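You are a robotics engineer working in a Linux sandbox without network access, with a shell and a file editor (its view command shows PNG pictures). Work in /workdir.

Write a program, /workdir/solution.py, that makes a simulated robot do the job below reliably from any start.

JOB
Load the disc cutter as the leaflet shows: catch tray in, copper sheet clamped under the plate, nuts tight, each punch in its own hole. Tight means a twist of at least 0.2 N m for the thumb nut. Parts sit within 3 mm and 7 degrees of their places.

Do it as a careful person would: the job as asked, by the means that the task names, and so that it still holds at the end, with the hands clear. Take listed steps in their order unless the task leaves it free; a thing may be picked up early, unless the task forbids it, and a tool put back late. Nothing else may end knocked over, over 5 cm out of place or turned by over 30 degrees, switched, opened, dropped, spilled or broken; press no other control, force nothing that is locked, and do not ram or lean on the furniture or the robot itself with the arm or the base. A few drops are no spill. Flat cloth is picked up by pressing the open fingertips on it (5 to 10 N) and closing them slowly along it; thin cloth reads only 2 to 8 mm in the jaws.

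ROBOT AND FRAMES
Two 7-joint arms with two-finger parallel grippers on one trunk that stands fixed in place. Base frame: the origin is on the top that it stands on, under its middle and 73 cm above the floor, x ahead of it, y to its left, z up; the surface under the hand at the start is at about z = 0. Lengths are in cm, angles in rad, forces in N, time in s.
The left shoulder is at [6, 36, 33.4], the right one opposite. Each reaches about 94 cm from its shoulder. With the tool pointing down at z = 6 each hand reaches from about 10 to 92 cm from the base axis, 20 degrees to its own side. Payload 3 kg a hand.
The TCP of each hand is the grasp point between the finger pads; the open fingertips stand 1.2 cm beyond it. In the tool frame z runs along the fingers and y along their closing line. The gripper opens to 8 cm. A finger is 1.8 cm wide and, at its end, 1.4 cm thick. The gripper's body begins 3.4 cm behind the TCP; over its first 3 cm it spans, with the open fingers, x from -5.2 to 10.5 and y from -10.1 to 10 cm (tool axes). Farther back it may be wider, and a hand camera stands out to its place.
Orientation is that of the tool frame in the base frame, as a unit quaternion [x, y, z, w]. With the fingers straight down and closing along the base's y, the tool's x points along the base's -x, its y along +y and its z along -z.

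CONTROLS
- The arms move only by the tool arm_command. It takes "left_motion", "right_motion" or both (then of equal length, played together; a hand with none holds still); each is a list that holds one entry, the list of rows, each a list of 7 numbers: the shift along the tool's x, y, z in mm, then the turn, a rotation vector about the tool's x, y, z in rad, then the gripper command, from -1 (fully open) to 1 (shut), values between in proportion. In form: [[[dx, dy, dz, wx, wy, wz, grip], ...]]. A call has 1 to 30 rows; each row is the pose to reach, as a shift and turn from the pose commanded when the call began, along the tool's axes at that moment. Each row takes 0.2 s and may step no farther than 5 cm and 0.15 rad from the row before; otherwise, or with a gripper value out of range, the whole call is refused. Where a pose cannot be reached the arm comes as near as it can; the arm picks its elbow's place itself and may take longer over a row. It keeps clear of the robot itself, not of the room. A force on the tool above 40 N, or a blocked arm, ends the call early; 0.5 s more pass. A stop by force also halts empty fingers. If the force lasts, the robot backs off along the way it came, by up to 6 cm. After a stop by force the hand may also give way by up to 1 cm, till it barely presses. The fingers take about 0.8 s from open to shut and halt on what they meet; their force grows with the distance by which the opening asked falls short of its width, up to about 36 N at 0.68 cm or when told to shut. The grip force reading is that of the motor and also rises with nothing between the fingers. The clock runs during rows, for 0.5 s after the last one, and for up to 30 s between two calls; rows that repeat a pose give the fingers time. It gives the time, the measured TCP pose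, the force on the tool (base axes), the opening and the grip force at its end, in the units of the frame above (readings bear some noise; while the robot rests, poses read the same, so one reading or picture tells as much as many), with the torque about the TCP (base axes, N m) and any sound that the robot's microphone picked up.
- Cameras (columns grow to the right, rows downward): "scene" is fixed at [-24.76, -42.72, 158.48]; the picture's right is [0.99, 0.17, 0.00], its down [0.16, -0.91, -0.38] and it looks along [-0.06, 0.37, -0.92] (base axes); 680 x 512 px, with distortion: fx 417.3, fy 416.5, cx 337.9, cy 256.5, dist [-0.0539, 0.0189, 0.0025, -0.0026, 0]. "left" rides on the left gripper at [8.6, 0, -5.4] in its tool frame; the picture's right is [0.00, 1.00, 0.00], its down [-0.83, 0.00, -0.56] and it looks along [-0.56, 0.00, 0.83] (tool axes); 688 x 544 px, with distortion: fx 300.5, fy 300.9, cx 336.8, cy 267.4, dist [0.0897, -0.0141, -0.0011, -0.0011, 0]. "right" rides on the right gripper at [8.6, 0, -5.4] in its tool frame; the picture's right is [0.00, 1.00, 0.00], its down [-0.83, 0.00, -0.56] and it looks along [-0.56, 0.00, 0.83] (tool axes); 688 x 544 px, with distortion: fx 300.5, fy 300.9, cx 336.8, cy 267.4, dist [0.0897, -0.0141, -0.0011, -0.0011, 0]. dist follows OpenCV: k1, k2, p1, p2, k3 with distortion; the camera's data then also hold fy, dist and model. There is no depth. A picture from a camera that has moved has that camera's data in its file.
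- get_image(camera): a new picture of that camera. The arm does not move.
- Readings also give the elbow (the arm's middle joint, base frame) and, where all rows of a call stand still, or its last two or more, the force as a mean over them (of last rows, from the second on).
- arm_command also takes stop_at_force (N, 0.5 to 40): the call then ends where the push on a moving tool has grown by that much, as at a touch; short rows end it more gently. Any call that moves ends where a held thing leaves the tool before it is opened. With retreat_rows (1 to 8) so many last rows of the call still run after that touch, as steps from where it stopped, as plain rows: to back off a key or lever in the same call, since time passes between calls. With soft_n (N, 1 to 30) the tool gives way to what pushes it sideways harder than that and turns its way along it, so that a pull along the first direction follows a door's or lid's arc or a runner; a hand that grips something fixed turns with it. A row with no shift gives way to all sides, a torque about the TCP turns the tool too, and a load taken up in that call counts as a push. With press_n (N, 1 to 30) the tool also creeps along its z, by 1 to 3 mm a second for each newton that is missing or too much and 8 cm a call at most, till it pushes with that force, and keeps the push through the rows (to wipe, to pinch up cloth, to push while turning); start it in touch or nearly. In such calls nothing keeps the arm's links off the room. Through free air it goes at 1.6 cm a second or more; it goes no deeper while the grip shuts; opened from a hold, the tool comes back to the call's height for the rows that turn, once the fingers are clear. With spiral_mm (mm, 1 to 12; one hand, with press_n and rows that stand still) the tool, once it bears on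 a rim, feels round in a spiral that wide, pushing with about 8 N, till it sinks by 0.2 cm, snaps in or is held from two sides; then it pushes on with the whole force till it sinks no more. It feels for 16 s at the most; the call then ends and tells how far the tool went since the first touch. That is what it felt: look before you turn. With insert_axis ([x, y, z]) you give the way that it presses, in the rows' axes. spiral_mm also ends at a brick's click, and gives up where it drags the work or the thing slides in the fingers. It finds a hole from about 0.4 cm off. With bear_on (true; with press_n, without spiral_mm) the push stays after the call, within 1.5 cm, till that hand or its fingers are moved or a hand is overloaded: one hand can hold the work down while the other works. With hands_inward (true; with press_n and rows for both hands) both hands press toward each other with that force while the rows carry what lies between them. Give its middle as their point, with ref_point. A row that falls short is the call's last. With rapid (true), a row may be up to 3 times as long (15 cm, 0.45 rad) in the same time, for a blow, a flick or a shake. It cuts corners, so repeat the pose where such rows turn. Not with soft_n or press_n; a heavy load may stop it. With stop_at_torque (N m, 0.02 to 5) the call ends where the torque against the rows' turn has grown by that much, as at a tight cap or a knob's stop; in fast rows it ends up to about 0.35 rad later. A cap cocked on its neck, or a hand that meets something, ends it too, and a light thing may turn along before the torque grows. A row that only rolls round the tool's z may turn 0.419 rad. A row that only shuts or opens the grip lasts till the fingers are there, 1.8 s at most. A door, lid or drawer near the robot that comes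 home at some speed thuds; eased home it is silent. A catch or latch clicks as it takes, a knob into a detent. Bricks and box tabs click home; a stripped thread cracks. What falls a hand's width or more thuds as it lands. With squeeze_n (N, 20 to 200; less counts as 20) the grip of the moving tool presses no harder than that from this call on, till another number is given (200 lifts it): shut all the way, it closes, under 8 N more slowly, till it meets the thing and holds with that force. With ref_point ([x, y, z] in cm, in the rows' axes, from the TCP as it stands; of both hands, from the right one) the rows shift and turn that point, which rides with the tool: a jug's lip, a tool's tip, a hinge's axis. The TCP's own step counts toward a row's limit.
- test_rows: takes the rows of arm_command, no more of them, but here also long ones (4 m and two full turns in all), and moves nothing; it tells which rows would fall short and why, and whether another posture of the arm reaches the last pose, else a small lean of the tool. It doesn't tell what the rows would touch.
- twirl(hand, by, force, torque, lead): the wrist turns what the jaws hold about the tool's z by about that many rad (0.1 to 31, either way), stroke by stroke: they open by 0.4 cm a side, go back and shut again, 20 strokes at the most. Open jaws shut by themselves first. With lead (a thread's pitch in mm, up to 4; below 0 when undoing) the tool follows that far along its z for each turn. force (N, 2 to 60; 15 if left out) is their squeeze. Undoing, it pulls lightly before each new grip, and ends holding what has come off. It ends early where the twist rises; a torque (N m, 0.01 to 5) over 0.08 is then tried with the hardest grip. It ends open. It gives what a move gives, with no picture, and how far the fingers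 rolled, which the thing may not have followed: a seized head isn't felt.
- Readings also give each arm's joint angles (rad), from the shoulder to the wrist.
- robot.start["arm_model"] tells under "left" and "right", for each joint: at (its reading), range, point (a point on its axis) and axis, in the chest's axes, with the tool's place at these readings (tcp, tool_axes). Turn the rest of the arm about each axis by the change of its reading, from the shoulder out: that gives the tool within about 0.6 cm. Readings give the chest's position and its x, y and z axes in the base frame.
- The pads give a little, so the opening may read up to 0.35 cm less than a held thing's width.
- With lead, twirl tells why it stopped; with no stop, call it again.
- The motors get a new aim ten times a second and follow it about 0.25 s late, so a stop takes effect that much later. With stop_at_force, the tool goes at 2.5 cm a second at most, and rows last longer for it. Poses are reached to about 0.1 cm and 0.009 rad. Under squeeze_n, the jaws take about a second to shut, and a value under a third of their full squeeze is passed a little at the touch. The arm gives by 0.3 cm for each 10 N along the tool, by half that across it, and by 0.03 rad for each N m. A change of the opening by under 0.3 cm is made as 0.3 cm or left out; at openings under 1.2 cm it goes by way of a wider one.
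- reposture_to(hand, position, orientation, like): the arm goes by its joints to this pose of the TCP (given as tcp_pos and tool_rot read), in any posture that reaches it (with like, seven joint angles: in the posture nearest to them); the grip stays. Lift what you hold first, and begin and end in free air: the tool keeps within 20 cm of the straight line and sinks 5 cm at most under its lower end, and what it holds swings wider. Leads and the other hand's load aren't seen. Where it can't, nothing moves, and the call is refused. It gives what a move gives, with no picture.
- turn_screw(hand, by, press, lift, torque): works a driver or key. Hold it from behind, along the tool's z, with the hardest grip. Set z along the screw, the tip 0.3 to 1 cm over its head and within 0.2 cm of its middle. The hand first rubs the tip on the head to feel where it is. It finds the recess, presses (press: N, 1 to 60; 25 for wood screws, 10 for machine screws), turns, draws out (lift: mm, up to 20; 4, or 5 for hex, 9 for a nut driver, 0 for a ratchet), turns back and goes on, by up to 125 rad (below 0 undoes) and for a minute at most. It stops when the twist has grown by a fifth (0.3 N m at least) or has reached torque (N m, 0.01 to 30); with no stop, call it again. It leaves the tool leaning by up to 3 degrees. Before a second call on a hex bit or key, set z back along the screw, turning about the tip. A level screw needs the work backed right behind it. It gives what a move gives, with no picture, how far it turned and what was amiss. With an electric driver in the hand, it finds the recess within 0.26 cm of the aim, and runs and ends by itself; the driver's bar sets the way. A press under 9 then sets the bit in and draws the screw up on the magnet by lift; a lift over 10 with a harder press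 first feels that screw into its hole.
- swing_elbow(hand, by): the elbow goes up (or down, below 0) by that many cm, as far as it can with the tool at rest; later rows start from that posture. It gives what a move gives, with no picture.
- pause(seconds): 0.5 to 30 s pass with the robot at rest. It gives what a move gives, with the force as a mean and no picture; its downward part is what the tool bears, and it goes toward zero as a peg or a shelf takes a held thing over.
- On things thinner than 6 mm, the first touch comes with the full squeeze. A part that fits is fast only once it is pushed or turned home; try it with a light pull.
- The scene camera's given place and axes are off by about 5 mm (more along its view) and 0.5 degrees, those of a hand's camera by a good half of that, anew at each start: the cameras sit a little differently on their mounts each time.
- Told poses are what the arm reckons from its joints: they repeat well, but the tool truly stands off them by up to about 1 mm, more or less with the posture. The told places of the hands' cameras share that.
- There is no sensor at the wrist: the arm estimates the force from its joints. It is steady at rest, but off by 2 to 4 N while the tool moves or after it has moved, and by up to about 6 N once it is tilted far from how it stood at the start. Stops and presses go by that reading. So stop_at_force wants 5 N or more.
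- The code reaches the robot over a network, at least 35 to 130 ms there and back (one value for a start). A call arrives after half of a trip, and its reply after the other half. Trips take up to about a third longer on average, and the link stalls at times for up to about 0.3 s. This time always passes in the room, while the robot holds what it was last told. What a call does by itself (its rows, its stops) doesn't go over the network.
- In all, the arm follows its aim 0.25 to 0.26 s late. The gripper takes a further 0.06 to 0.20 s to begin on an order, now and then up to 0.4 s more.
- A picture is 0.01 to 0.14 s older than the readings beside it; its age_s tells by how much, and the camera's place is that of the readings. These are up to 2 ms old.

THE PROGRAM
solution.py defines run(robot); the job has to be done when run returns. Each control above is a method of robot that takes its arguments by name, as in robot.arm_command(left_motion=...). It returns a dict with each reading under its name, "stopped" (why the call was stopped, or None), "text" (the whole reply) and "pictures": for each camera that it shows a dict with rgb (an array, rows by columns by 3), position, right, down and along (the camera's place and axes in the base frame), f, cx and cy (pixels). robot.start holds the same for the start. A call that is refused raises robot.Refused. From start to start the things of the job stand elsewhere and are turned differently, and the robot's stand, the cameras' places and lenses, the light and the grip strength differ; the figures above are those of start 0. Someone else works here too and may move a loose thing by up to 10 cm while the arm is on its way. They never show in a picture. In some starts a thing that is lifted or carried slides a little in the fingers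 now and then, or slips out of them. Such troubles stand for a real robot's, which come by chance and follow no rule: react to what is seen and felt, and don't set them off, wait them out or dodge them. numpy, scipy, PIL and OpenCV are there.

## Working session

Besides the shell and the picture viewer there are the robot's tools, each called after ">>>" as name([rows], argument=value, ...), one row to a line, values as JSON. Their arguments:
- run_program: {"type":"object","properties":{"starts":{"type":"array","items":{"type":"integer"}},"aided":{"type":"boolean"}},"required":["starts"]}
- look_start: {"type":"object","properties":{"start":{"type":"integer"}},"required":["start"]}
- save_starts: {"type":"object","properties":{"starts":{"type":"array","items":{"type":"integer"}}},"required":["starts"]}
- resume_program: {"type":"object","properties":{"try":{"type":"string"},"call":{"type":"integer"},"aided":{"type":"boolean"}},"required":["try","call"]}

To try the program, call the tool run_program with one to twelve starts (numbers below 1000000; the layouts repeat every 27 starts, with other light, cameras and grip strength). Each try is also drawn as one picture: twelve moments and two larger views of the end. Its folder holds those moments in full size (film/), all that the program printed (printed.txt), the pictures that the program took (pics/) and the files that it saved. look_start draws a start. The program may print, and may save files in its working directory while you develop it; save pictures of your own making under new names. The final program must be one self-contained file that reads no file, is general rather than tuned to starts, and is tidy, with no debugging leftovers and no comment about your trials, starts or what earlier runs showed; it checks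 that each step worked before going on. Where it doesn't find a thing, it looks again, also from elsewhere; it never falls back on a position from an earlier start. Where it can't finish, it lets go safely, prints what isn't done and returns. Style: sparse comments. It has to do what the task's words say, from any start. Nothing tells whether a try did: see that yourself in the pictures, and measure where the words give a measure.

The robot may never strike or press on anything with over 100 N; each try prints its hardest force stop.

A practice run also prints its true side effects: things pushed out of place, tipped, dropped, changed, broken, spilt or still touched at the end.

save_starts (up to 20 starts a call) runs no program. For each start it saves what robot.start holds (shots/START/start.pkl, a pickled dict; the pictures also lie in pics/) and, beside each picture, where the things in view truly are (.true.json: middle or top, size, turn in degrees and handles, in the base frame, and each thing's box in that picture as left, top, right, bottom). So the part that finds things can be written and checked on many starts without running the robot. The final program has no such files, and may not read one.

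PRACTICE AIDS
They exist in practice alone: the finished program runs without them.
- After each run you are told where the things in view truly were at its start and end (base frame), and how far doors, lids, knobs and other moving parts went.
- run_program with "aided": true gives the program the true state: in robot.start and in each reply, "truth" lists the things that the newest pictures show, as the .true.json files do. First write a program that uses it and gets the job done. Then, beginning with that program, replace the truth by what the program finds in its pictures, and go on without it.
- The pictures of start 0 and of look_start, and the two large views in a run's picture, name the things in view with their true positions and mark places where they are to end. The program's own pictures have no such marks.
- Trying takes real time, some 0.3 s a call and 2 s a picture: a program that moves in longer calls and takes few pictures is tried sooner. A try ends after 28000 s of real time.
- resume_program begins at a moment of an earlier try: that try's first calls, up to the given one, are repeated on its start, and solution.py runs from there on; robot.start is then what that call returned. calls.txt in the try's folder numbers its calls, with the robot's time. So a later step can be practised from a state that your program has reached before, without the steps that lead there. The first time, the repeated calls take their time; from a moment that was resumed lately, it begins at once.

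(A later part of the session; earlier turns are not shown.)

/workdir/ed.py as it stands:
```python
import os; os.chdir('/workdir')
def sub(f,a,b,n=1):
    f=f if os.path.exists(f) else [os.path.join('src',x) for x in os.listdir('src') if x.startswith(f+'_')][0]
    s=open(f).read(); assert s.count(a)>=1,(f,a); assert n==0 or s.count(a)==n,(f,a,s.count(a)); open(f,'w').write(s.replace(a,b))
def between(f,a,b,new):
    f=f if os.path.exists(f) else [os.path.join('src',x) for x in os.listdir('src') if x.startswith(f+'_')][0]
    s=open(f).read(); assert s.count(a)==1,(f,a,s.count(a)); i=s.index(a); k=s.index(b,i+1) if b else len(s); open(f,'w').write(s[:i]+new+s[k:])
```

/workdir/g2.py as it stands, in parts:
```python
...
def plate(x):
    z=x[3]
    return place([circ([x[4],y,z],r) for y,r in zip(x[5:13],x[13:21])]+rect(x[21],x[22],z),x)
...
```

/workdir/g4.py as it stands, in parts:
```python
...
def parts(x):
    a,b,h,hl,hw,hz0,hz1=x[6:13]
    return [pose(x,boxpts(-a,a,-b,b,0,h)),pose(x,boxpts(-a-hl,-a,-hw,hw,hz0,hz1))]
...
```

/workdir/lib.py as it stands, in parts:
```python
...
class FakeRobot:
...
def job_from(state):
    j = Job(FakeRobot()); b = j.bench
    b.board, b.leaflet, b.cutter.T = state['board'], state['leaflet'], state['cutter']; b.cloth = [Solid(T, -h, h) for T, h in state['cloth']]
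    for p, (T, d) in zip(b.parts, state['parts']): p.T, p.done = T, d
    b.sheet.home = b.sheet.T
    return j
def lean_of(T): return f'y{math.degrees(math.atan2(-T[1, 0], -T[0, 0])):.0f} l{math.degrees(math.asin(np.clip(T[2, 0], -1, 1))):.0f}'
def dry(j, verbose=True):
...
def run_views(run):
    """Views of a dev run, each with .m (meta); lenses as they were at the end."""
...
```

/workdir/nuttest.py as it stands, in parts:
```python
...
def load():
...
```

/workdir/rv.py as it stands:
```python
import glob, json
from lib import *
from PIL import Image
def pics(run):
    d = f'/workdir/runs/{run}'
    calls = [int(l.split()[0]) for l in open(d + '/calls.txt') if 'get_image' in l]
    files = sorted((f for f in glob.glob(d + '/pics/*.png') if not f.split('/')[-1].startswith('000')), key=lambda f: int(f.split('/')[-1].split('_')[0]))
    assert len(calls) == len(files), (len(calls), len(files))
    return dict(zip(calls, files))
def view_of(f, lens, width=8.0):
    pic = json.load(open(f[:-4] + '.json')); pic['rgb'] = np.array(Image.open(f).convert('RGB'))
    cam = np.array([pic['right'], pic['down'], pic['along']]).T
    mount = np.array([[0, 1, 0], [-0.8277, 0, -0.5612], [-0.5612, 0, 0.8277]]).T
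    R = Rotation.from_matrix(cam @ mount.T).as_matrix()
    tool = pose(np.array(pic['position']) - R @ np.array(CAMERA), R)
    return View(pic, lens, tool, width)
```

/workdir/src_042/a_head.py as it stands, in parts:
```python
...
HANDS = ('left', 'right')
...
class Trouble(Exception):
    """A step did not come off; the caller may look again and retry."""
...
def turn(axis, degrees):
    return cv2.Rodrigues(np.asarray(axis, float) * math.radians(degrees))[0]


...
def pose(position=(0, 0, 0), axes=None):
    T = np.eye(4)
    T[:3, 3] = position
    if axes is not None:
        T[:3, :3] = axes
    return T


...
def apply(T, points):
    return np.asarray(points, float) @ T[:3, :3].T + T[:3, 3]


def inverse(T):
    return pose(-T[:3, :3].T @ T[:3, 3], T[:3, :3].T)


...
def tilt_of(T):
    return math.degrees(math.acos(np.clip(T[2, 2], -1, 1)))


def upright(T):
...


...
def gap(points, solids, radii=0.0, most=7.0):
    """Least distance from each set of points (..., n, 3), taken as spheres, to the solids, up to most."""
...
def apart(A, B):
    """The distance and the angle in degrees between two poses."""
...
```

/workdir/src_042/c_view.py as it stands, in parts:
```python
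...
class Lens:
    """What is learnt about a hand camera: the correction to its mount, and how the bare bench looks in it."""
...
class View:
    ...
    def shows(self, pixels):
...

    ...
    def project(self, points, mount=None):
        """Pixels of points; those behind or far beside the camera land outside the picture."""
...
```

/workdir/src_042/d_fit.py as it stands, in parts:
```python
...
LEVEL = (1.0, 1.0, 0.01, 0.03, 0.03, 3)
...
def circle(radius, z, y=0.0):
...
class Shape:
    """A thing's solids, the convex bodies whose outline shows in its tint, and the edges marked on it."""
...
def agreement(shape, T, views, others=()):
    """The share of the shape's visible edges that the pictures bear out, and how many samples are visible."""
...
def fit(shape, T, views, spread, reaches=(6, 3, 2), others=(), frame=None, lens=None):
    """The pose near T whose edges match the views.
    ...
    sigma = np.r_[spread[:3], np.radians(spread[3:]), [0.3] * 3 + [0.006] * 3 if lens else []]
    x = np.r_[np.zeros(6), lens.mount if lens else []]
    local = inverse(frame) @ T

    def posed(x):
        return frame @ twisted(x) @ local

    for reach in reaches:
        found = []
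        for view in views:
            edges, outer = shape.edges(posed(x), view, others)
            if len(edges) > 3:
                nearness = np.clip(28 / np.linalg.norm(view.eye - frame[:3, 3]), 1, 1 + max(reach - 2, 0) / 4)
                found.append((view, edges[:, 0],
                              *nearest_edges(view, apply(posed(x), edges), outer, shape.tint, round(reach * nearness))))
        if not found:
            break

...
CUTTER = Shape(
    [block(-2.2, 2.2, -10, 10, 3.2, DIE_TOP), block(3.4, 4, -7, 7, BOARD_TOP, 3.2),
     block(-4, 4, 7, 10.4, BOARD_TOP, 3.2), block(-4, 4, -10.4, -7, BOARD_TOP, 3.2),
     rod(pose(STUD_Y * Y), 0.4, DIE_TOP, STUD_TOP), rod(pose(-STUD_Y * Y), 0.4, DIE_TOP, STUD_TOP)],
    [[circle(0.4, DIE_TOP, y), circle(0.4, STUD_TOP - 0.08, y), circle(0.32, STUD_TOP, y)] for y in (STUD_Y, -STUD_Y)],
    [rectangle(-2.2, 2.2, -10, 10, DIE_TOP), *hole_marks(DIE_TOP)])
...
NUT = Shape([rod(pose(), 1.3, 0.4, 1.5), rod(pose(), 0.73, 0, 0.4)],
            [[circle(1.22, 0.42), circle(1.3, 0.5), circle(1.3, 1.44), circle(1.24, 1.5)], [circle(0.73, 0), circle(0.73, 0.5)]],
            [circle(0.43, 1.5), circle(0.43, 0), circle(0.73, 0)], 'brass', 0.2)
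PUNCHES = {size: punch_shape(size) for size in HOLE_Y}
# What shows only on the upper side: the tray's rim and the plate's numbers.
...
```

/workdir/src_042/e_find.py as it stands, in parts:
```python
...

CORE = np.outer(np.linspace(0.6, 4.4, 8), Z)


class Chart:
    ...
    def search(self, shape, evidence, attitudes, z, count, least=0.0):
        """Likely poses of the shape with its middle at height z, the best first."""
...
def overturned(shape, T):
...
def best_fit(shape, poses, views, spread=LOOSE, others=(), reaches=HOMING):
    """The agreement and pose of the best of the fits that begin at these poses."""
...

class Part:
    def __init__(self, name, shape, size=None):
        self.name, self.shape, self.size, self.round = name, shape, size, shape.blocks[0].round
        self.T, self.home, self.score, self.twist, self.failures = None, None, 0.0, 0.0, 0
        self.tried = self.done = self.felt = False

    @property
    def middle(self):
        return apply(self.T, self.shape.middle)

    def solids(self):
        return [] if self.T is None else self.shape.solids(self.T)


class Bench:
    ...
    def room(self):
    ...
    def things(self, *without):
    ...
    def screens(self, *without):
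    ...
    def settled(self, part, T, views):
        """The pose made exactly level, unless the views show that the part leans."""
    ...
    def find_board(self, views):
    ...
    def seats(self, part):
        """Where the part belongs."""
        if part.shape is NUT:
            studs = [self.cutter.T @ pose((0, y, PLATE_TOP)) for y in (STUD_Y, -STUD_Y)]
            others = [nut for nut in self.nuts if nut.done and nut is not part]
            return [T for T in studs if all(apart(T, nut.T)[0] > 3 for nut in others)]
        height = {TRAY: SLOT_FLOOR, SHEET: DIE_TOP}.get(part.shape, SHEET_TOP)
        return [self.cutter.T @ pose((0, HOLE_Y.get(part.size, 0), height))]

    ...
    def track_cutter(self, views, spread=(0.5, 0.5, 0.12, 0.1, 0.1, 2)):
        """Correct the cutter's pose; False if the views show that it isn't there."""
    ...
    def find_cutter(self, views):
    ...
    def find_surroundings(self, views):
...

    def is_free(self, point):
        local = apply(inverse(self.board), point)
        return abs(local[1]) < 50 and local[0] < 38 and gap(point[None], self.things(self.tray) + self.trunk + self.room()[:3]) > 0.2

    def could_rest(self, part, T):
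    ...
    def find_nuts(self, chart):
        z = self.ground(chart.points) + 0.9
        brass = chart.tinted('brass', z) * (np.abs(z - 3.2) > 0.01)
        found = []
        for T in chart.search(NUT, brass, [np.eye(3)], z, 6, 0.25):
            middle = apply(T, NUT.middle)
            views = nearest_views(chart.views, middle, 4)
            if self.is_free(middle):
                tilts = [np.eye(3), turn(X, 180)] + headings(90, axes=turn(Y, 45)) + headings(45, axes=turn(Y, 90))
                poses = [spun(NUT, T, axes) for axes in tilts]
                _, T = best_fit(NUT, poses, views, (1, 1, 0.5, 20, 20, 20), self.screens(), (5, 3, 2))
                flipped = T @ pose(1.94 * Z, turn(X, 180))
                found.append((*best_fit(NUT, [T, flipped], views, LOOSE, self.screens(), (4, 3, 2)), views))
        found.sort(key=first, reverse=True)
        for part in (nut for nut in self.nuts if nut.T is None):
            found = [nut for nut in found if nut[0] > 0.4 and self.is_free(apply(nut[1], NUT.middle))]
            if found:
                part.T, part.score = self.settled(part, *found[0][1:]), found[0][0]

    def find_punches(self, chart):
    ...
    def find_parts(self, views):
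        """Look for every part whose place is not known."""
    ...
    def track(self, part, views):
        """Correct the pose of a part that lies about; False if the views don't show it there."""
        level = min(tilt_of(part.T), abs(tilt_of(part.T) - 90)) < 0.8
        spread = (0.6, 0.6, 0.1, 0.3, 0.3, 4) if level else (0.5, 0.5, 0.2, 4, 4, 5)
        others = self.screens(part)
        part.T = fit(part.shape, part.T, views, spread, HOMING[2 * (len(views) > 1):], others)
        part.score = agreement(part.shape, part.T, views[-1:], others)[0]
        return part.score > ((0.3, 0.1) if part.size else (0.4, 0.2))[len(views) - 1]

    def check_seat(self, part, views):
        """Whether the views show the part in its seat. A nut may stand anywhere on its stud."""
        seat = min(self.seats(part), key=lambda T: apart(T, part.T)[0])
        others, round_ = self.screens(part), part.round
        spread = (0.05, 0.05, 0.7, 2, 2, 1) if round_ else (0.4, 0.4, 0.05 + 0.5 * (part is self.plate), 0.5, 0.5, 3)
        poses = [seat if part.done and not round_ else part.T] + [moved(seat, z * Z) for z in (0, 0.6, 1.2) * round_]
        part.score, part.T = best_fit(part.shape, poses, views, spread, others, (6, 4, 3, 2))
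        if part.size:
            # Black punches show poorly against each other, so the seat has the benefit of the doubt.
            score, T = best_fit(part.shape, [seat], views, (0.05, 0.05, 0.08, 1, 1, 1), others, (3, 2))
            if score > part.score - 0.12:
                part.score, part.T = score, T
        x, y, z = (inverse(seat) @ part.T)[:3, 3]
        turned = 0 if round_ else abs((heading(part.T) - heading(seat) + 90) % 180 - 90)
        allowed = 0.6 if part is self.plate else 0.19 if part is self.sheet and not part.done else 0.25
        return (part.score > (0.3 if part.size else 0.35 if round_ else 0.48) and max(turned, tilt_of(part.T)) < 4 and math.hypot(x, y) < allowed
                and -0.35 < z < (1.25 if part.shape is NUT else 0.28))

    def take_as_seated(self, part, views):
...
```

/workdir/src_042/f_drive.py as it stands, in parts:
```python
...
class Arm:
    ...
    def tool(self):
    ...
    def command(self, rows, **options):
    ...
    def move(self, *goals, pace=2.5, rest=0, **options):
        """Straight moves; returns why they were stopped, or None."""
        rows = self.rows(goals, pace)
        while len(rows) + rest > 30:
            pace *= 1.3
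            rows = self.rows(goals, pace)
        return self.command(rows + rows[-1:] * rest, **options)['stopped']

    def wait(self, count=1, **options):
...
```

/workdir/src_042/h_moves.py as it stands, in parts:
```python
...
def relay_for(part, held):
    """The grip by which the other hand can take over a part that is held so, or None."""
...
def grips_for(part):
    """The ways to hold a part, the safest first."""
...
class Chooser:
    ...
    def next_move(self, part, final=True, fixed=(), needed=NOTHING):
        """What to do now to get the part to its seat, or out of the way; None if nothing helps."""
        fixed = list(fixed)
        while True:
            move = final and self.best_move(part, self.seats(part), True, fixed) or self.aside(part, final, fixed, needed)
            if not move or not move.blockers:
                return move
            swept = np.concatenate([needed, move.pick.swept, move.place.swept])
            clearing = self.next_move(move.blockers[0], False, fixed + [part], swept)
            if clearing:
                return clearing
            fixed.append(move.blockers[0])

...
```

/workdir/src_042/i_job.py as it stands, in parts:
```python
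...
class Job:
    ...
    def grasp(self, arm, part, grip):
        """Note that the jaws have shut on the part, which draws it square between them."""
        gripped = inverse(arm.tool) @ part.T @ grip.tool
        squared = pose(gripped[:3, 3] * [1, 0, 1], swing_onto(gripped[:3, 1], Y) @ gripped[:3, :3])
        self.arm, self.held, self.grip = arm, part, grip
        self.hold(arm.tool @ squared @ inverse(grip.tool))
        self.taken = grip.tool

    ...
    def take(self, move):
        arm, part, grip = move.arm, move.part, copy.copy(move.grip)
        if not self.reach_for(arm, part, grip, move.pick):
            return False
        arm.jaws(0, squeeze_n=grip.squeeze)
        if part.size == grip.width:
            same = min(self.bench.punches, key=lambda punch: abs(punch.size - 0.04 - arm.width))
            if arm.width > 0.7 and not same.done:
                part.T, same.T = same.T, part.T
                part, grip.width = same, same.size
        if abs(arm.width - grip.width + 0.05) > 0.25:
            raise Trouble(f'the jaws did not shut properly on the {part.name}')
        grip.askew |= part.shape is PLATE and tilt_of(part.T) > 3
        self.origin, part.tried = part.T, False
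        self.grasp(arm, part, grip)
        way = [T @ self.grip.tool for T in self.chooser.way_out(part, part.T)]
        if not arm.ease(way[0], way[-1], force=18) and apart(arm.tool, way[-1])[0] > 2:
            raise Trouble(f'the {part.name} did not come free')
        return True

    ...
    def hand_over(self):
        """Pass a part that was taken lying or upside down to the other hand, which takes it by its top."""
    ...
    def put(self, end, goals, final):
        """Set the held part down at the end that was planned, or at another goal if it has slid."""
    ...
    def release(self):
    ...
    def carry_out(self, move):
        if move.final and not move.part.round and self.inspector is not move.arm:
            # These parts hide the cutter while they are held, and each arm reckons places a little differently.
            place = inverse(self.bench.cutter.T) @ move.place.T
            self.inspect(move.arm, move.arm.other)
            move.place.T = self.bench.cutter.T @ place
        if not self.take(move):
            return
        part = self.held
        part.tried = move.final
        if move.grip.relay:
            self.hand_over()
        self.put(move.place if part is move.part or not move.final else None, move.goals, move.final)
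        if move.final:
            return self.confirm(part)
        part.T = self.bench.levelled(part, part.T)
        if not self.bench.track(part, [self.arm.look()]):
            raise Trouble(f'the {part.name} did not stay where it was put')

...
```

View /workdir/v.png

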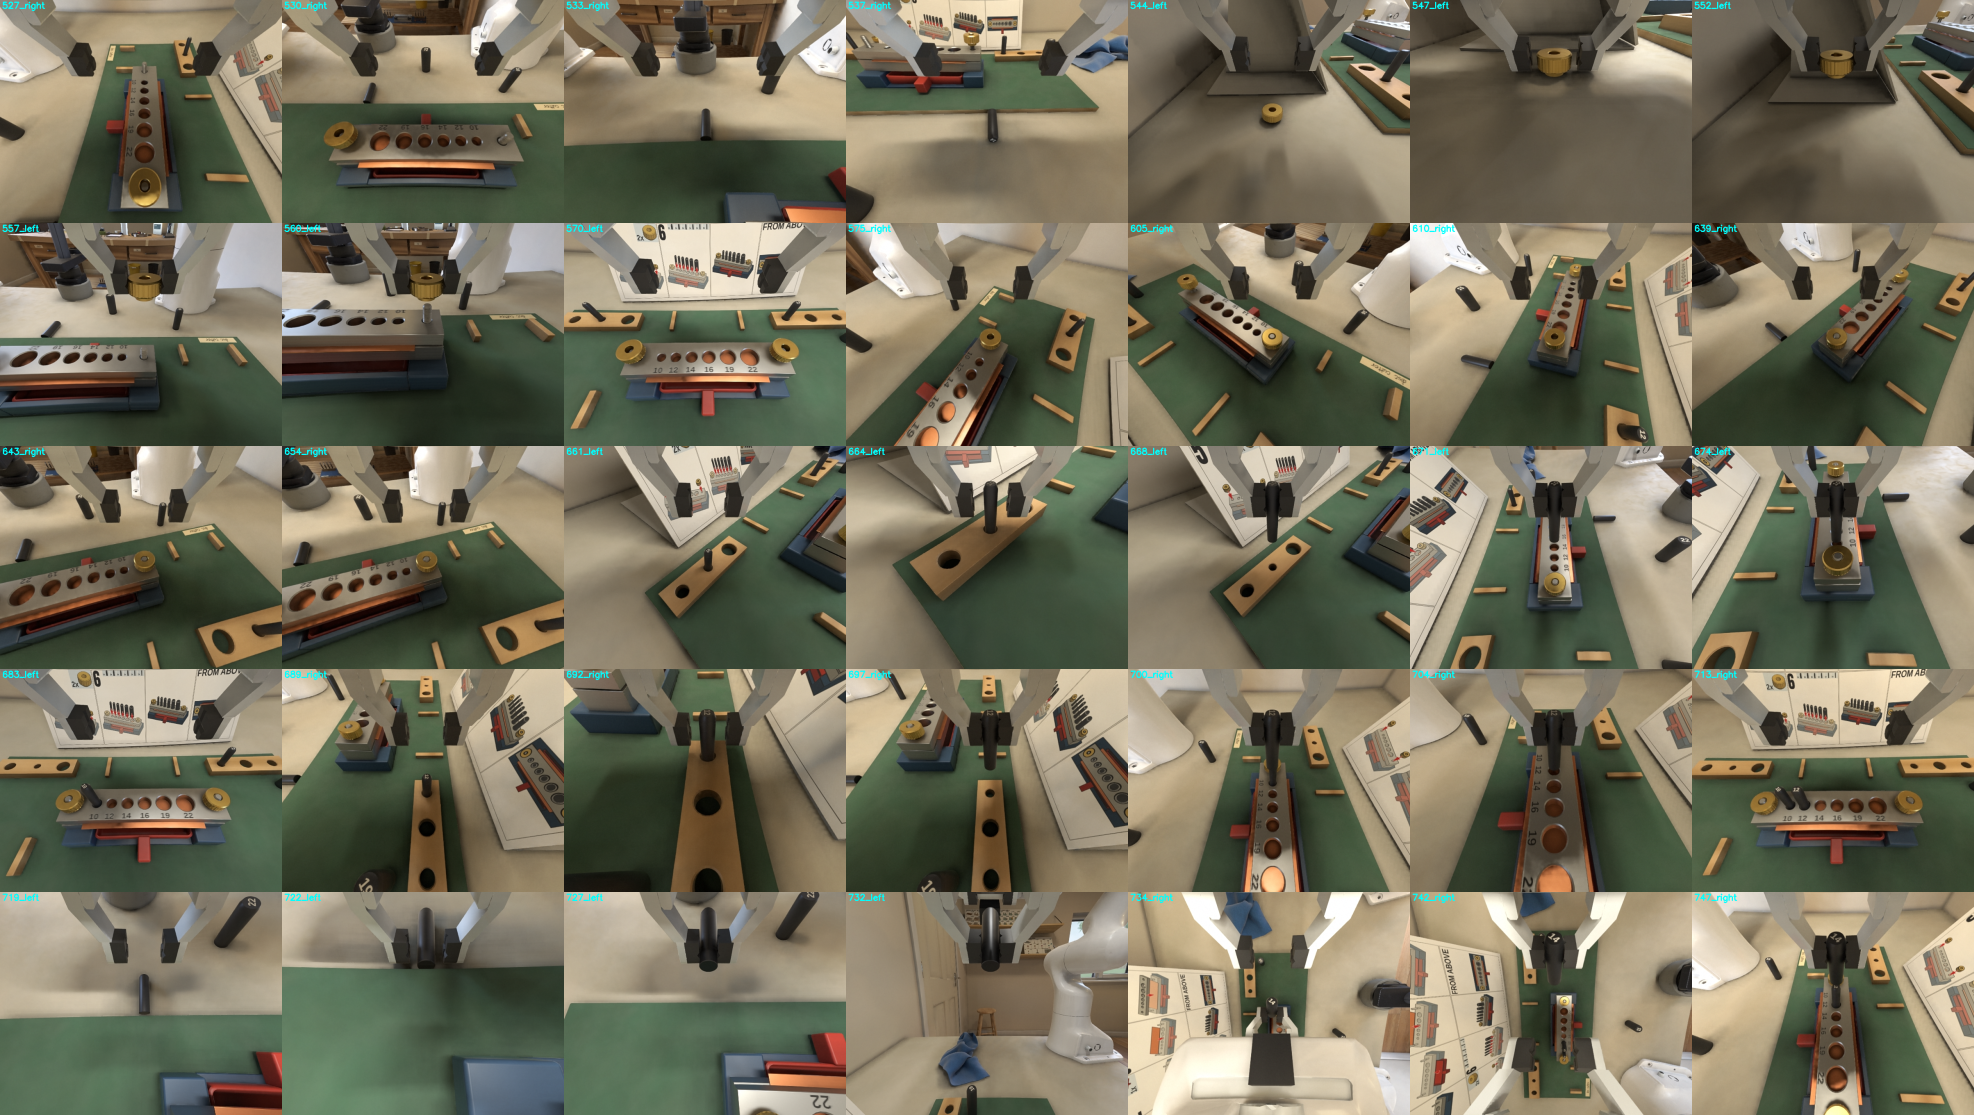

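```bash
cd /workdir; tail -8 runs/040_start161/log.txt | cut -c1-230; echo; grep -n -A9 "MOVE thumb nut.*ASKEW" runs/039_start149/log.txt runs/032_start5/log.txt runs/040_start158/log.txt runs/040_start159/log.txt -h | cut -c1-200 | grep -v "SURVEY\|punch" | tail -42; python - <<'E'
import sys; sys.path.insert(0,'.')
from lib import *
p=Part('p',PUNCHES[1.4],1.4)
for g in grips_for(p):
    if g.relay:
        out=[]
        for d in ((0,0,0),(0,0,.1),(0,0,-.1),(0,0,.25),(.1,0,0),(-.1,0,0)):
            h=copy.copy(g); h.tool=pose(d)@g.tool
            r=relay_for(p,h); out.append(None if r is None else round(apart(r.tool,g.relay.tool)[1]))
        print(lean_of(g.tool),g.tool[2,3].round(1),out)
E
```

```text
[614 1255s cpu187]   -> not done 14 mm punch at[-14.8, -6.3, 0.7] tilt 90 s0.79 ERR[0.05, -0.04, -0.07] truetilt 90
[614 1255s cpu189] MOVE 14 mm punch left final cost 3.9+0.2+0.6 pick yaw 0 lean 15 RELAY place yaw 90 lean -0 grip [-0.88, 0.0, 1.24]
[620 1266s cpu189]   track 14 mm punch at[-14.9, -6.2, 0.7] tilt 90 s0.75 ERR[-0.06, -0.0, -0.08] truetilt 90
[623 1270s cpu189]   track 14 mm punch at[-14.9, -6.2, 0.7] tilt 90 s0.39 ERR[-0.06, -0.01, -0.08] truetilt 90
[628 1277s cpu190]   sight 14 mm punch at[-14.9, -6.2, 7.7] tilt 89 s0.39 ERR[0.03, 0.07, -0.02] truetilt 90 change [0.0, 0.02, -0.02] -0.9 w 1.29 | cutter 
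[633 1288s cpu190]   sight 14 mm punch at[7.4, -5.4, 29.4] tilt 29 s0.39 ERR[-0.12, -0.1, -0.03] truetilt 31 change [-0.0, 0.01, -0.01] -0.2 w 1.29 | cutter 
[642 1302s cpu190]   sight 14 mm punch at[7.5, -5.3, 29.3] tilt 30 s0.39 ERR[-0.06, -0.12, -0.06] truetilt 30 change [-0.04, -0.02, -0.04] -0.3 w 1.41 | cutter 
[647 1311s cpu191]   sight 14 mm punch at[0.0, 2.6, 14.9] tilt 16 s0.39 ERR[-0.01, 0.01, 0.04] truetilt 15 change [0.0, -0.0, 0.02] -0.2 w 1.41 | cutter [-0.03, 0.07, -0.02] truetilt 0 dyaw 0.4

195:[923 1613s cpu363] MOVE thumb nut right aside[-12.5, 5.3, 2.2] cost 9.8+2.9+8.5 pick yaw 180 lean -20 ASKEW place yaw -0 lean -20 grip [0.53, -0.37, 0.75]
196-[925 1625s cpu363]   test_rows right hand would fall short: row 3 (row 3: the arm would meet the robot's body; short by 0.6 cm and 0.0 rad; no clear posture reaches the last pose from here; it doe
197-[925 1625s cpu363]   -> not done thumb nut at[-15.1, 21.3, 1.4] tilt 90 s0.57 ERR[-0.19, 0.02, 0.0] truetilt 90
198-[925 1625s cpu364] TROUBLE the thumb nut cannot be taken
199-[969 1689s cpu382]   seat True catch tray at[-1.2, 0.0, 2.4] tilt 0 s0.63 ERR[0.07, -0.09, 0.1] truetilt 0 dyaw -0.1 rel [0.09, 0.02, 1.31]
201-[986 1734s cpu390]     thumb nut at[-14.9, 21.3, 1.4] tilt 90 s0.79 ERR[-0.01, 0.0, 0.01] truetilt 90
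--
208:[986 1734s cpu397] MOVE thumb nut right aside[-12.5, -5.2, 2.2] cost 8.0+2.7+6.9 pick yaw 152 lean -15 ASKEW place yaw 180 lean 15 grip [0.65, 0.0, 0.75]
209-[988 1750s cpu397]   test_rows right hand would fall short: row 3 (row 3: the arm would meet the robot's body; short by 1.2 cm and 0.0 rad; no clear posture reaches the last pose from here; it doe
210-[988 1750s cpu397]   -> not done thumb nut at[-14.9, 21.3, 1.4] tilt 90 s0.79 ERR[-0.01, 0.0, 0.01] truetilt 90
211-[988 1750s cpu398] TROUBLE the thumb nut cannot be taken
212-[1032 1811s cpu414]   seat True catch tray at[-1.2, 0.0, 2.3] tilt 0 s0.65 ERR[0.06, -0.09, 0.08] truetilt 0 dyaw 0.0 rel [0.07, 0.04, 1.3]
214-[1056 1863s cpu422]     thumb nut at[-14.9, 21.3, 1.4] tilt 90 s0.78 ERR[0.01, -0.01, 0.01] truetilt 90
--
221:[1056 1863s cpu430] MOVE thumb nut right aside[-12.5, -5.2, 2.2] cost 8.0+2.7+6.9 pick yaw 154 lean -15 ASKEW place yaw 180 lean 15 grip [0.65, 0.0, 0.75]
222-[1059 1880s cpu430]   test_rows right hand would fall short: row 3 (row 3: the arm would meet the robot's body; short by 0.9 cm and 0.0 rad; no clear posture reaches the last pose from here; it do
223-[1059 1880s cpu430]   -> not done thumb nut at[-14.9, 21.3, 1.4] tilt 90 s0.78 ERR[0.01, -0.01, 0.01] truetilt 90
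224-[1059 1880s cpu431] TROUBLE the thumb nut cannot be taken
225-[1116 1952s cpu447]   seat True catch tray at[-1.2, 0.0, 2.3] tilt 0 s0.65 ERR[0.07, -0.09, 0.08] truetilt 0 dyaw -0.0 rel [0.09, 0.04, 1.3]
227-[1132 1993s cpu455]     thumb nut at[-15.0, 21.3, 1.4] tilt 90 s0.61 ERR[-0.17, 0.04, -0.0] truetilt 90
--
234:[1132 1993s cpu462] MOVE thumb nut right aside[-12.5, 5.3, 2.2] cost 9.8+2.2+8.5 pick yaw 171 lean -20 ASKEW place yaw -0 lean -20 grip [0.53, -0.37, 0.75]
235-[1138 2012s cpu462]   track thumb nut at[-14.9, 21.2, 1.4] tilt 90 s0.60 ERR[-0.07, -0.08, -0.01] truetilt 90
236-[1141 2017s cpu462]   track thumb nut at[-14.9, 21.2, 1.4] tilt 90 s0.57 ERR[-0.07, -0.12, 0.02] truetilt 90
237-[1146 2024s cpu462]   sight thumb nut at[-14.9, 21.2, 8.4] tilt 90 s0.57 ERR[-0.02, 0.0, 0.04] truetilt 90 change [0.0, 0.0, 0.0] -0.0 w 1.5 | cutter 
238-[1150 2032s cpu462]   sight thumb nut at[-12.5, 6.0, 9.2] tilt 90 s0.57 ERR[0.06, 0.04, 0.06] truetilt 90 change [0.0, 0.0, 0.0] 0.0 w 1.5 | cutter 
239-[1153 2036s cpu462]   sight thumb nut at[-12.5, 0.2, 9.2] tilt 90 s0.57 ERR[0.07, 0.03, 0.1] truetilt 90 change [-0.0, 0.0, 0.0] 0.0 w 1.5 | cutter 
240-[1155 2042s cpu462]   stop arm_command {'stop_at_force': 7} | row 24 (right hand): touch | tcp [-12.72, 5.72, 1.92] F [-1.5, -2.4, 1.6] w 1.5 q [1.8, 1.8] []
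241-[1156 2044s cpu462]   stop arm_command {'stop_at_force': 7} | row 4 (right hand): touch | tcp [-12.75, 5.9, 1.94] F [-1.8, -2.9, 1.9] w 1.5 q [1.8, 1.8] []
242-[1156 2044s cpu462]   lower True short [-0.04, -0.12, -0.76] F [-1.8, -2.9, 1.9]
243-[1160 2050s cpu462]   track thumb nut at[-12.3, 5.8, 1.4] tilt 90 s0.78 ERR[0.1, 0.02, -0.01] truetilt 90
--
245:[1160 2050s cpu465] MOVE thumb nut right aside[-14.0, 10.5, 0.1] cost 5.9+0.2+0.6 pick yaw -107 lean -46 ASKEW place yaw -120 lean 42 grip [0.9, 0.0, 1.0]
246-[1165 2062s cpu465]   track thumb nut at[-12.3, 5.7, 1.3] tilt 90 s0.91 ERR[0.04, -0.05, -0.04] truetilt 90
247-[1168 2066s cpu465]   track thumb nut at[-12.3, 5.8, 1.4] tilt 90 s0.81 ERR[0.03, -0.01, 0.04] truetilt 90
248-[1172 2072s cpu465]   sight thumb nut at[-12.3, 5.7, 8.4] tilt 90 s0.81 ERR[-0.01, -0.06, 0.07] truetilt 90 change [-0.0, 0.0, 0.0] -0.0 w 2.45 | cutter 
249-[1175 2077s cpu465]   sight thumb nut at[-14.2, 10.1, 8.2] tilt 48 s0.81 ERR[-0.04, -0.07, 0.01] truetilt 48 change [0.0, -0.0, 0.0] 0.0 w 2.45 | cutter 
250-[1180 2084s cpu465]   sight thumb nut at[-14.2, 10.1, 8.2] tilt 48 s0.81 ERR[-0.03, -0.09, 0.02] truetilt 48 change [-0.0, 0.0, 0.0] -0.0 w 2.45 | cutter 
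251-[1181 2087s cpu465]   stop arm_command {'stop_at_force': 8} | row 12 (right hand): the force on the tool passed its limit at 45 N (the readings are from | tcp [-14.44, 9.71, 4.1] F [-0.6, -2.9, -1
252-[1182 2088s cpu465]   stop arm_command {'stop_at_force': 8} | row 2 (right hand): touch | tcp [-14.38, 9.75, 4.19] F [-0.5, -3.0, 0.0] w 2.45 q [1.0, -0.3] ['stops so far: 1, the hardest at 45 N']
253-[1187 2093s cpu466]   sight thumb nut at[-14.2, 10.1, 8.1] tilt 48 s0.81 ERR[-0.01, -0.07, -0.02] truetilt 48 change [0.0, 0.0, 0.0] -0.0 w 2.45 | cutter 
254-[1189 2097s cpu466] TROUBLE the thumb nut could not be set down where it should go
y-0 l-90 1.4 [0, 0, 0, 0, 0, 0]
y-0 l-90 1.0 [0, 0, 0, 0, 0, 0]
y-180 l-75 1.2 [0, 0, 0, 0, 0, 0]
y-180 l75 1.2 [0, 0, 0, 0, 0, 0]
y-0 l-75 1.2 [0, 180, 0, 180, 180, 0]
y-180 l-75 0.8 [0, 0, 0, 0, 0, 0]
y-180 l75 0.8 [0, 0, 0, 0, 0, 0]
y-0 l-90 2.0 [0, 0, 0, None, 0, 0]
y-0 l90 1.4 [0, 0, 0, 0, 0, 0]
y-180 l-60 0.9 [0, 0, 0, 0, 0, 0]
y-0 l90 1.0 [0, 0, 0, 0, 0, 0]
y-180 l-60 0.5 [0, 0, 0, 0, 0, 0]
y-180 l-75 1.8 [0, 0, 0, None, 0, 0]
y-180 l75 1.8 [0, 0, 0, None, 0, 0]
y-0 l-75 1.7 [0, 0, 0, 0, 180, 0]
y-180 l-60 1.5 [0, 0, 0, None, 0, 0]
```

```bash
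cd /workdir; for r in 039_start149 032_start5; do echo == $r; grep -A12 "MOVE thumb nut.*ASKEW" runs/$r/log.txt | cut -c1-190 | head -16; done; echo; sed -n '255,275p' runs/040_start158/log.txt | cut -c1-190 | grep -v punch; grep -n "def take" -A28 src_032/i_job.py | grep -n "hold\|grip" ; grep -n "def put" -A26 src_032/i_job.py | grep "grip"; cat mkexp.py
```

```text
== 039_start149
== 032_start5

[1192 2100s cpu466]   sight thumb nut at[-14.0, 10.5, 6.0] tilt 12 s0.81 ERR[0.04, -0.04, 0.01] truetilt 13 change [-0.0, -0.0, 0.0] -0.0 w 2.45 | cutter 
[1196 2110s cpu466]   sight thumb nut at[-12.5, -5.9, 8.7] tilt 90 s0.81 ERR[0.05, -0.04, 0.09] truetilt 90 change [0.0, 0.0, 0.0] 0.0 w 2.45 | cutter 
[1199 2114s cpu466]   sight thumb nut at[-6.7, -6.0, 8.6] tilt 90 s0.81 ERR[0.09, 0.03, 0.05] truetilt 90 change [-0.0, 0.0, 0.0] 0.0 w 2.45 | cutter 
[1201 2120s cpu466]   stop arm_command {'stop_at_force': 7} | row 22 (right hand): touch | tcp [-11.97, -6.19, 2.28] F [-0.4, -1.8, -0.1] w 2.45 q [1.2, -0.6] ['stops so far: 1, the hardest 
[1202 2122s cpu466]   stop arm_command {'stop_at_force': 7} | row 4 (right hand): touch | tcp [-12.01, -6.16, 2.28] F [-1.0, -1.7, 0.2] w 2.45 q [1.2, -0.6] ['stops so far: 1, the hardest at
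[1202 2122s cpu466]   lower True short [0.75, 0.06, -0.25] F [-1.0, -1.7, 0.2]
[1249 2187s cpu482]   seat True catch tray at[-1.2, 0.0, 2.3] tilt 0 s0.64 ERR[0.05, -0.07, 0.06] truetilt 0 dyaw 0.1 rel [0.07, 0.05, 1.29]
[1267 2231s cpu489] SURVEY cutter base at[0.1, -0.0, 4.6] tilt 0 s0.00 ERR[0.02, -0.02, 0.02] truetilt 0 dyaw 0.1 leaflet [17.3, -1.2]
[1267 2231s cpu489]     thumb nut at[-11.9, -6.2, 1.4] tilt 90 s0.71 ERR[-0.02, -0.09, 0.01] truetilt 90
[1267 2231s cpu491] MOVE thumb nut left final cost 5.8+0.3+0.3 pick yaw 6 lean -19  place yaw 74 lean 70 grip [1.13, 0.0, 1.41]
[1273 2247s cpu491]   track thumb nut at[-11.8, -6.2, 1.4] tilt 90 s0.89 ERR[0.02, -0.13, 0.01] truetilt 90
[1276 2252s cpu491]   track thumb nut at[-11.9, -6.2, 1.5] tilt 90 s0.61 ERR[-0.06, -0.09, 0.09] truetilt 90
[1281 2258s cpu491]   sight thumb nut at[-11.9, -6.3, 8.4] tilt 90 s0.61 ERR[-0.08, -0.05, 0.07] truetilt 90 change [0.03, 0.02, 0.03] 0.1 w 2.45 | cutter 
[1285 2269s cpu491]   sight thumb nut at[0.0, 8.5, 15.1] tilt 1 s0.61 ERR[0.01, 0.01, 0.05] truetilt 1 change [0.02, -0.02, 0.04] 0.5 w 2.45 | cutter [0.02, -0.05, -0.12] truetilt 0 dyaw 0.1
[1288 2274s cpu492]   sight thumb nut at[0.0, 8.6, 9.4] tilt 1 s0.61 ERR[-0.0, 0.06, 0.09] truetilt 1 change [-0.03, -0.01, -0.03] -0.7 w 2.45 | cutter [0.02, -0.12, -0.17] truetilt 0 dyaw 0
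2:157-        arm, part, grip = move.arm, move.part, copy.copy(move.grip)
3:158-        if not self.reach_for(arm, part, grip, move.pick):
5:160-        arm.jaws(0, squeeze_n=grip.squeeze)
6:161-        if part.size == grip.width:
10:165-                part, grip.width = same, same.size
11:166-        if abs(arm.width - grip.width + 0.05) > 0.25:
13:168-        grip.askew |= part.shape is PLATE and tilt_of(part.T) > 3
15:170-        self.grasp(arm, part, grip)
16:171-        way = [T @ self.grip.tool for T in self.chooser.way_out(part, part.T)]
25:180-        if arm.width < self.grip.width - 0.5:
27:182-        self.hold(arm.tool @ inverse(self.grip.tool))
29:184-        if not self.grip.askew and agreement(part.shape, part.T, [view], others)[1] > 20:
251-        planned, failures = self.grip.tool, 0
254-            if end is None or not all(np.less(apart(planned, self.grip.tool), (0.3, 5))):
256-                end, planned = self.chooser.place_end(arm, part, self.grip, goals, final, bench.parts), self.grip.tool
267-                above = run_in(part, goal, final)[0] @ pose((entry - HOVER) * Z) @ self.grip.tool
269-                steady = all(np.less(apart(planned, self.grip.tool), (0.3, 5)))
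# mkexp.py START_OR_PKL expfile -> solution.py with a known bench
import sys,pickle,glob
src=''.join(open(f).read() for f in sorted(glob.glob('src/*.py')))+open('z_debug.py').read()
a=sys.argv[1]; st=pickle.load(open(a if a.endswith('pkl') else f'bench{a}.pkl','rb'))
def plain(v):
    import numpy as np
    if isinstance(v,np.ndarray): return v.tolist()
    if isinstance(v,(list,tuple)): return [plain(x) for x in v]
    if isinstance(v,dict): return {k:plain(x) for k,x in v.items()}
    return bool(v) if isinstance(v,np.bool_) else v
src+=f'''
STATE = {plain(st)!r}
def known_job(robot):
    j = Job(robot); b = j.bench; A = lambda v: None if v is None else np.array(v)
    b.board, b.leaflet, b.cutter.T = A(STATE['board']), A(STATE['leaflet']), A(STATE['cutter']); b.cloth = [Solid(A(T), -A(h), A(h)) for T, h in STATE['cloth']]
    for p, (T, d) in zip(b.parts, STATE['parts']): p.T, p.done = A(T), d
    b.sheet.home = b.sheet.T
    for arm, (mount, white) in zip((j.left, j.right), STATE.get('lenses', ())): arm.lens.mount, arm.lens.white = A(mount), A(white)
    return j
def tell(j, tag, name=None):
    a = j.arm; r = j.link.reading
    print(tag, 'tcp', r2(a.tool[:3, 3] - j.bench.board[:3, 3]), 'F', r2(a.read('contact_force'), 1), 'w', a.width, 'ff', a.read('finger_force'), (r['stopped'] or '')[:60])
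    if name:
        a.look()
        for t in D['truth']:
            if name in t['name']: print('    ', t['name'], r2(np.array(t['centre']) - j.bench.board[:3, 3]), t['yaw'], t['tilt'])
'''+open(sys.argv[2]).read()
open('solution.py','w').write(src)
```

```bash
cd /workdir; cat > p1.py <<'E'
from ed import *
sub('f', """        rows = self.rows(goals, pace)
        while len(rows) + rest > 30:
            pace *= 1.3
            rows = self.rows(goals, pace)
        return self.command(rows + rows[-1:] * rest, **options)['stopped']
""", """        for faster in 1.3 ** np.arange(16):
            rows = self.rows(goals, pace * faster)
            if len(rows) + rest <= 30:
                return self.command(rows + rows[-1:] * rest, **options)['stopped']
        raise Trouble(f'the {self.name} hand would have to turn too far')
""")
sub('i', """        if move.grip.relay:
            self.hand_over()
        self.put(move.place if part is move.part or not move.final else None, move.goals, move.final)
""", """        as_planned = part is move.part or not move.final
        if move.grip.relay:
            self.hand_over()
            as_planned &= apart(self.grip.tool, move.grip.relay.tool)[1] < 5
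        self.put(move.place if as_planned else None, move.goals, move.final)
""")
sub('i', """        self.arm, self.held, self.grip = arm, part, grip
""", """        if part.shape is NUT and grip.askew:
            # Reckoned to sit as the grip has it, a nut from its rim will be let go half upright.
            squared = pose()
        self.arm, self.held, self.grip = arm, part, grip
""")
sub('h', """            clearing = self.next_move(move.blockers[0], False, fixed + [part], swept)
""", """            clearing = len(fixed) < 5 and self.next_move(move.blockers[0], False, fixed + [part], swept)
""")
sub('d', """PUNCHES = {size""", """COLLAR = Shape(NUT.blocks, marks=[circle(0.73, 0), circle(0.73, 0.39)], step=0.2)
PUNCHES = {size""")
sub('e', """class Part:
""", """def collar_seen(T, views, others):
    \"\"\"Evidence that a flat nut has its collar up (above 0), and its poses with the collar down and up.\"\"\"
    spread = (0.5, 0.5, 0.2, 3, 3, 3)
    down_score, down = best_fit(NUT, [T if T[2, 2] > 0 else overturned(NUT, T)], views, spread, others)
    up_score, up = best_fit(NUT, [overturned(NUT, down), down @ SAME_DISC], views, spread, others, (6, 4, 3, 2))
    return up_score - down_score + agreement(COLLAR, up, views, others)[0] / 2 - 0.12, down, up


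class Part:
""")
sub('e', """CORE = np.outer(np.linspace(0.6, 4.4, 8), Z)
""", """CORE = np.outer(np.linspace(0.6, 4.4, 8), Z)
SAME_DISC = pose(1.94 * Z, turn(X, 180))
""")
sub('e', """                flipped = T @ pose(1.94 * Z, turn(X, 180))
                found.append((*best_fit(NUT, [T, flipped], views,""", """                found.append((*best_fit(NUT, [T, T @ SAME_DISC], views,""")
E
python p1.py; cat > nuttest2.py <<'E'
import sys; sys.path.insert(0,'.')
from rv import *
from nuttest import load
for o in sorted(load(),key=lambda o:o['tilt']):
    if o['tilt'] in (0,180):
        print('hover',o['tilt'],o['run'],o['n'],*[f"{collar_seen(o['T'],vs,())[0]:.2f}" for vs in (o['views'][:1],o['views'])])
for f in sorted(glob.glob('runs/*/views.pkl')):
    run=f.split('/')[1]
    if run[:3] not in ('032','040'): continue
    V=run_views(run); k=0
    for n,m in V.meta.items():
        if m['tag'] not in ('rise_of','view_from'): continue
        if any(d for T,d in m['state']['parts'][5:]): continue
        for t in m['truth']:
            if 'nut' in t['name'] and t['centre'][2]>7 and t['tilt']<4:
                v=V[n]; c=np.array(t['centre']); d=np.linalg.norm(v.eye-c)
                if d<24 and v.shows(v.project(c[None]))[0]:
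                    j=job_from(m['state']); others=j.bench.screens(*j.bench.nuts)
                    print('stud',0,run,n,f"{collar_seen(pose(c-NUT.middle),[v],others)[0]:.2f}",m['tag'],f'd {d:.0f} z {c[2]:.1f}')
for run,c,ns,nz in (('042_start215',(28.5,12.7),(416,421,479,483,510),(7.9,7.9,7.2,7.2,7.2)),('042_start206',(33.6,17.7),(320,325,387),(7.9,7.9,7.2))):
    P=pics(run)
    for n,z in zip(ns,nz):
        lens=Lens(); h=P[n].split('_')[-1]; view_of([f for _,f in P.items() if f.endswith(h)][0],lens)
        v=view_of(P[n],lens,8 if n in (416,320) else 3.8)
        T=fit(NUT,pose(np.r_[c,z]-NUT.middle),[v],(1,1,.1,.3,.3,1),(14,9,6,4,3))
        print('stud',180,run,n,f"{collar_seen(T,[v],())[0]:.2f}")
E
time python nuttest2.py > o1.txt; grep "^hover 180" o1.txt; grep "^hover 0" o1.txt | sort -k5,5gr | head -5; grep "^stud 180" o1.txt; grep -c "^stud 0" o1.txt; grep "^stud 0" o1.txt | sort -k5,5gr | head -14
```

```text
hover 180 034_start121 479 0.15 0.32
hover 180 039_start149 146 0.20 0.48
hover 180 039_start150 384 0.28 0.35
hover 180 039_start152 265 0.51 0.35
hover 180 039_start153 171 0.19 0.33
hover 180 039_start153 413 0.27 0.36
hover 180 042_start215 381 0.16 0.12
hover 180 042_start206 297 0.36 0.44
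hover 0 039_start152 160 -0.10 -0.27
hover 0 042_start206 163 -0.15 -0.16
hover 0 042_start215 295 -0.15 -0.26
hover 0 032_start116 152 -0.18 -0.35
hover 0 030_start114 503 -0.21 -0.26
stud 180 042_start215 416 0.34
stud 180 042_start215 421 0.24
stud 180 042_start215 479 0.57
stud 180 042_start215 483 0.23
stud 180 042_start215 510 0.15
stud 180 042_start206 320 0.34
stud 180 042_start206 325 0.57
stud 180 042_start206 387 0.43
245
stud 0 040_start158 1255 0.02 view_from d 24 z 7.9
stud 0 032_start109 503 -0.19 rise_of d 23 z 7.2
stud 0 040_start158 511 -0.19 view_from d 23 z 7.9
stud 0 040_start158 1267 -0.20 view_from d 22 z 7.9
stud 0 040_start158 726 -0.20 view_from d 23 z 7.9
stud 0 040_start158 966 -0.20 view_from d 22 z 7.9
stud 0 040_start159 292 -0.20 rise_of d 24 z 7.2
stud 0 040_start158 582 -0.21 view_from d 22 z 7.9
stud 0 040_start158 789 -0.21 view_from d 22 z 7.9
stud 0 040_start158 833 -0.21 view_from d 22 z 7.9
stud 0 040_start158 852 -0.21 view_from d 22 z 7.9
stud 0 040_start158 1132 -0.22 view_from d 22 z 7.9
stud 0 040_start158 563 -0.22 view_from d 22 z 7.9
stud 0 040_start158 626 -0.22 view_from d 22 z 7.9
real	0m29.875s
user	0m26.647s
sys	0m1.863s
```

```bash
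cd /workdir; grep -l "come free" runs/*/log.txt runs/*/printed.txt | head; cat > p2.py <<'E'
from ed import *
sub('e', """    \"\"\"Evidence that a flat nut has its collar up (above 0), and its poses with the collar down and up.\"\"\"
""", """    \"\"\"Evidence that a nut that lies flat has its collar up (above 0) or down (below 0).\"\"\"
""")
sub('e', "[0] / 2 - 0.12, down, up\n", "[0] / 2 - 0.13\n")
sub('e', """    def is_free(self, point):
        local = apply(inverse(self.board), point)
        return abs(local[1]) < 50 and local[0] < 38 and gap(point[None], self.things(self.tray) + self.trunk + self.room()[:3]) > 0.2
""", """    def is_free(self, point, *without):
        x, y, _ = apply(inverse(self.board), point)
        return abs(y) < 50 and x < 38 and gap(point[None], self.things(self.tray, *without) + self.trunk + self.room()[:3]) > 0.2
""")
sub('e', """        found = []
        for T in chart.search(NUT, brass,""", """        found, studs = [], [self.cutter] * self.plate.done
        for T in chart.search(NUT, brass,""")
sub('e', "            if self.is_free(middle):\n", "            if self.is_free(middle, *studs):\n")
sub('e', "self.is_free(apply(nut[1], NUT.middle))]", "self.is_free(apply(nut[1], NUT.middle), *studs)]")
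sub('e', """                part.T, part.score = self.settled(part, *found[0][1:]), found[0][0]
""", """                part.score, T, views = found[0]
                part.T = self.settled(part, T, views)
                if studs and any(np.linalg.norm((part.T - seat)[:2, 3]) < 0.3 for seat in self.seats(part)):
                    self.check_face(part, views)
                    part.done = tilt_of(part.T) < 5

    def check_face(self, nut, views):
        \"\"\"Correct which face of a flat nut is up; that shows only from near by.\"\"\"
        if abs(nut.T[2, 2]) > 0.95 and collar_seen(nut.T, views, self.screens(nut)) * nut.T[2, 2] > 0.03:
            nut.T = overturned(NUT, nut.T)
""")
sub('e', """        level = min(tilt_of(part.T), abs(tilt_of(part.T) - 90)) < 0.8
""", """        if part.shape is NUT and len(views) == 1:
            self.check_face(part, views)
        level = abs((tilt_of(part.T) + 45) % 90 - 45) < 0.8
""")
sub('e', """        x, y, z = (inverse(seat) @ part.T)[:3, 3]
""", """        if part.shape is NUT:
            self.check_face(part, views)
        x, y, z = (inverse(seat) @ part.T)[:3, 3]
""")
sub('e', """        return (part.score > (0.3 if part.size else 0.35 if round_ else 0.48) and max(turned, tilt_of(part.T)) < 4 and math.hypot(x, y) < allowed
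                and -0.35 < z < (1.25 if part.shape is NUT else 0.28))
""", """        return (part.score > (0.3 if part.size else 0.35 if round_ else 0.48) and max(turned, tilt_of(part.T)) < 4
                and math.hypot(x, y) < allowed and -0.35 < z < (1.25 if part.shape is NUT else 0.28))
""")
sub('i', """            raise Trouble(f'the {part.name} did not come free')
""", """            if apart(part.T, arm.tool @ inverse(self.grip.tool))[0] < 1:
                self.release()
            raise Trouble(f'the {part.name} did not come free')
""")
E
python p2.py; cat > nuttest3.py <<'E'
import sys; sys.path.insert(0,'.')
from rv import *
# surveys with nuts on the studs, pretending that they are not known
for run,lo,hi,C,zs in (('042_start215',515,560,(28.6,4.1,0),None),('042_start215',334,374,(28.6,4.1,0),None),('042_start206',411,460,(33.1,9.3,3),None),('042_start206',206,258,(33.6,9.1,0),None)):
    P=pics(run); lenses={h:Lens() for h in HANDS}
    hand=lambda f:f.split('_')[-1][:-4]
    first_=[view_of(f,lenses[hand(f)]) for n,f in list(P.items())[:15]]
    j=Job(FakeRobot()); b=j.bench
    b.find_board(first_[:1]); b.find_cutter(first_[1:])
    for l in lenses.values(): fit(CUTTER,b.cutter.T,[v for v in first_[1:] if v.lens is l],LEVEL,(12,8,5,3,2,2),lens=l)
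    vs=[view_of(f,lenses[hand(f)]) for n,f in P.items() if lo<=n<=hi][:14]
    b.cutter.T=pose((C[0],C[1],0),turn(Z,C[2]))
    for p in b.parts[:3]: p.T,p.done=b.seats(p)[0],True
    b.track_cutter(vs,LEVEL); b.find_surroundings(vs)
    b.find_parts(vs)
    print(run,lo,len(vs),[(None if n.T is None else (n.middle.round(2).tolist(),round(tilt_of(n.T)),n.done,round(n.score,2))) for n in b.nuts])
    b.nuts[0].twist=b.nuts[1].twist=1
    print('   ',dry(j)[:3])
E
time python nuttest3.py
```

```text
runs/025_start0/log.txt
runs/025_start0/printed.txt
042_start215 515 13 [([28.52, -4.51, 7.21], 0, True, np.float64(0.83)), ([28.47, 12.68, 6.85], 180, False, np.float64(0.81))]
    ['thumb nut r  RELAY y-90 l01.5 g[0.0, -0.0, -0.2] c6.3+2.9+0.8 y122 l-0>y-60 l0 1s', '10 mm punch l   g[0.0, 0.0, 4.3] c0.0+0.3+1.1 y-45 l-0>y-90 l0 1s', '12 mm punch r   g[0.0, 0.0, 4.3] c0.0+0.0+0.9 y90 l-0>y90 l-0 1s']
042_start215 334 14 [([28.53, -4.51, 7.93], 1, True, np.float64(0.86)), ([58.59, -21.58, 0.75], 0, False, np.float64(0.83))]
    ['thumb nut r   g[0.8, 0.0, 1.8] c4.6+3.1+0.1 y-108 l45>y-180 l45 1s', '10 mm punch l   g[0.0, 0.0, 4.3] c0.0+0.3+1.1 y-46 l-0>y-90 l0 1s', '12 mm punch r   g[0.0, 0.0, 4.3] c0.0+0.0+0.9 y90 l-0>y90 l-0 1s']
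042_start206 411 14 [([33.62, 0.76, 7.16], 0, True, np.float64(0.73)), ([32.58, 17.86, 6.74], 177, False, np.float64(0.68))]
    ['thumb nut l  RELAY y-90 l01.5 g[0.0, -0.0, -0.7] c7.2+1.9+0.2 y-5 l3>y108 l0 1s', '10 mm punch l   g[0.0, 0.0, 4.3] c0.0+0.0+1.2 y-60 l-0>y-87 l-0 1s', '12 mm punch r   g[0.0, 0.0, 4.3] c0.0+0.0+0.9 y90 l0>y93 l0 1s']
042_start206 206 14 [([33.62, 0.49, 7.9], 1, True, np.float64(0.75)), ([49.47, 37.88, 0.75], 0, False, np.float64(0.67))]
    ['16 mm punch l ASIDE[-14.0, -5.0, 0.0] T0  g[0.0, 0.0, 4.3] c0.0+0.0+1.0 y-45 l0>y-180 l-0 2s', 'thumb nut l   g[0.0, 0.0, 1.4] c0.0+0.1+0.7 y-2 l0>y-45 l-0 0s', '10 mm punch l   g[0.0, 0.0, 4.3] c0.0+0.0+1.1 y-60 l0>y-90 l-0 1s']
real	1m30.401s
user	1m36.908s
sys	0m0.407s
```

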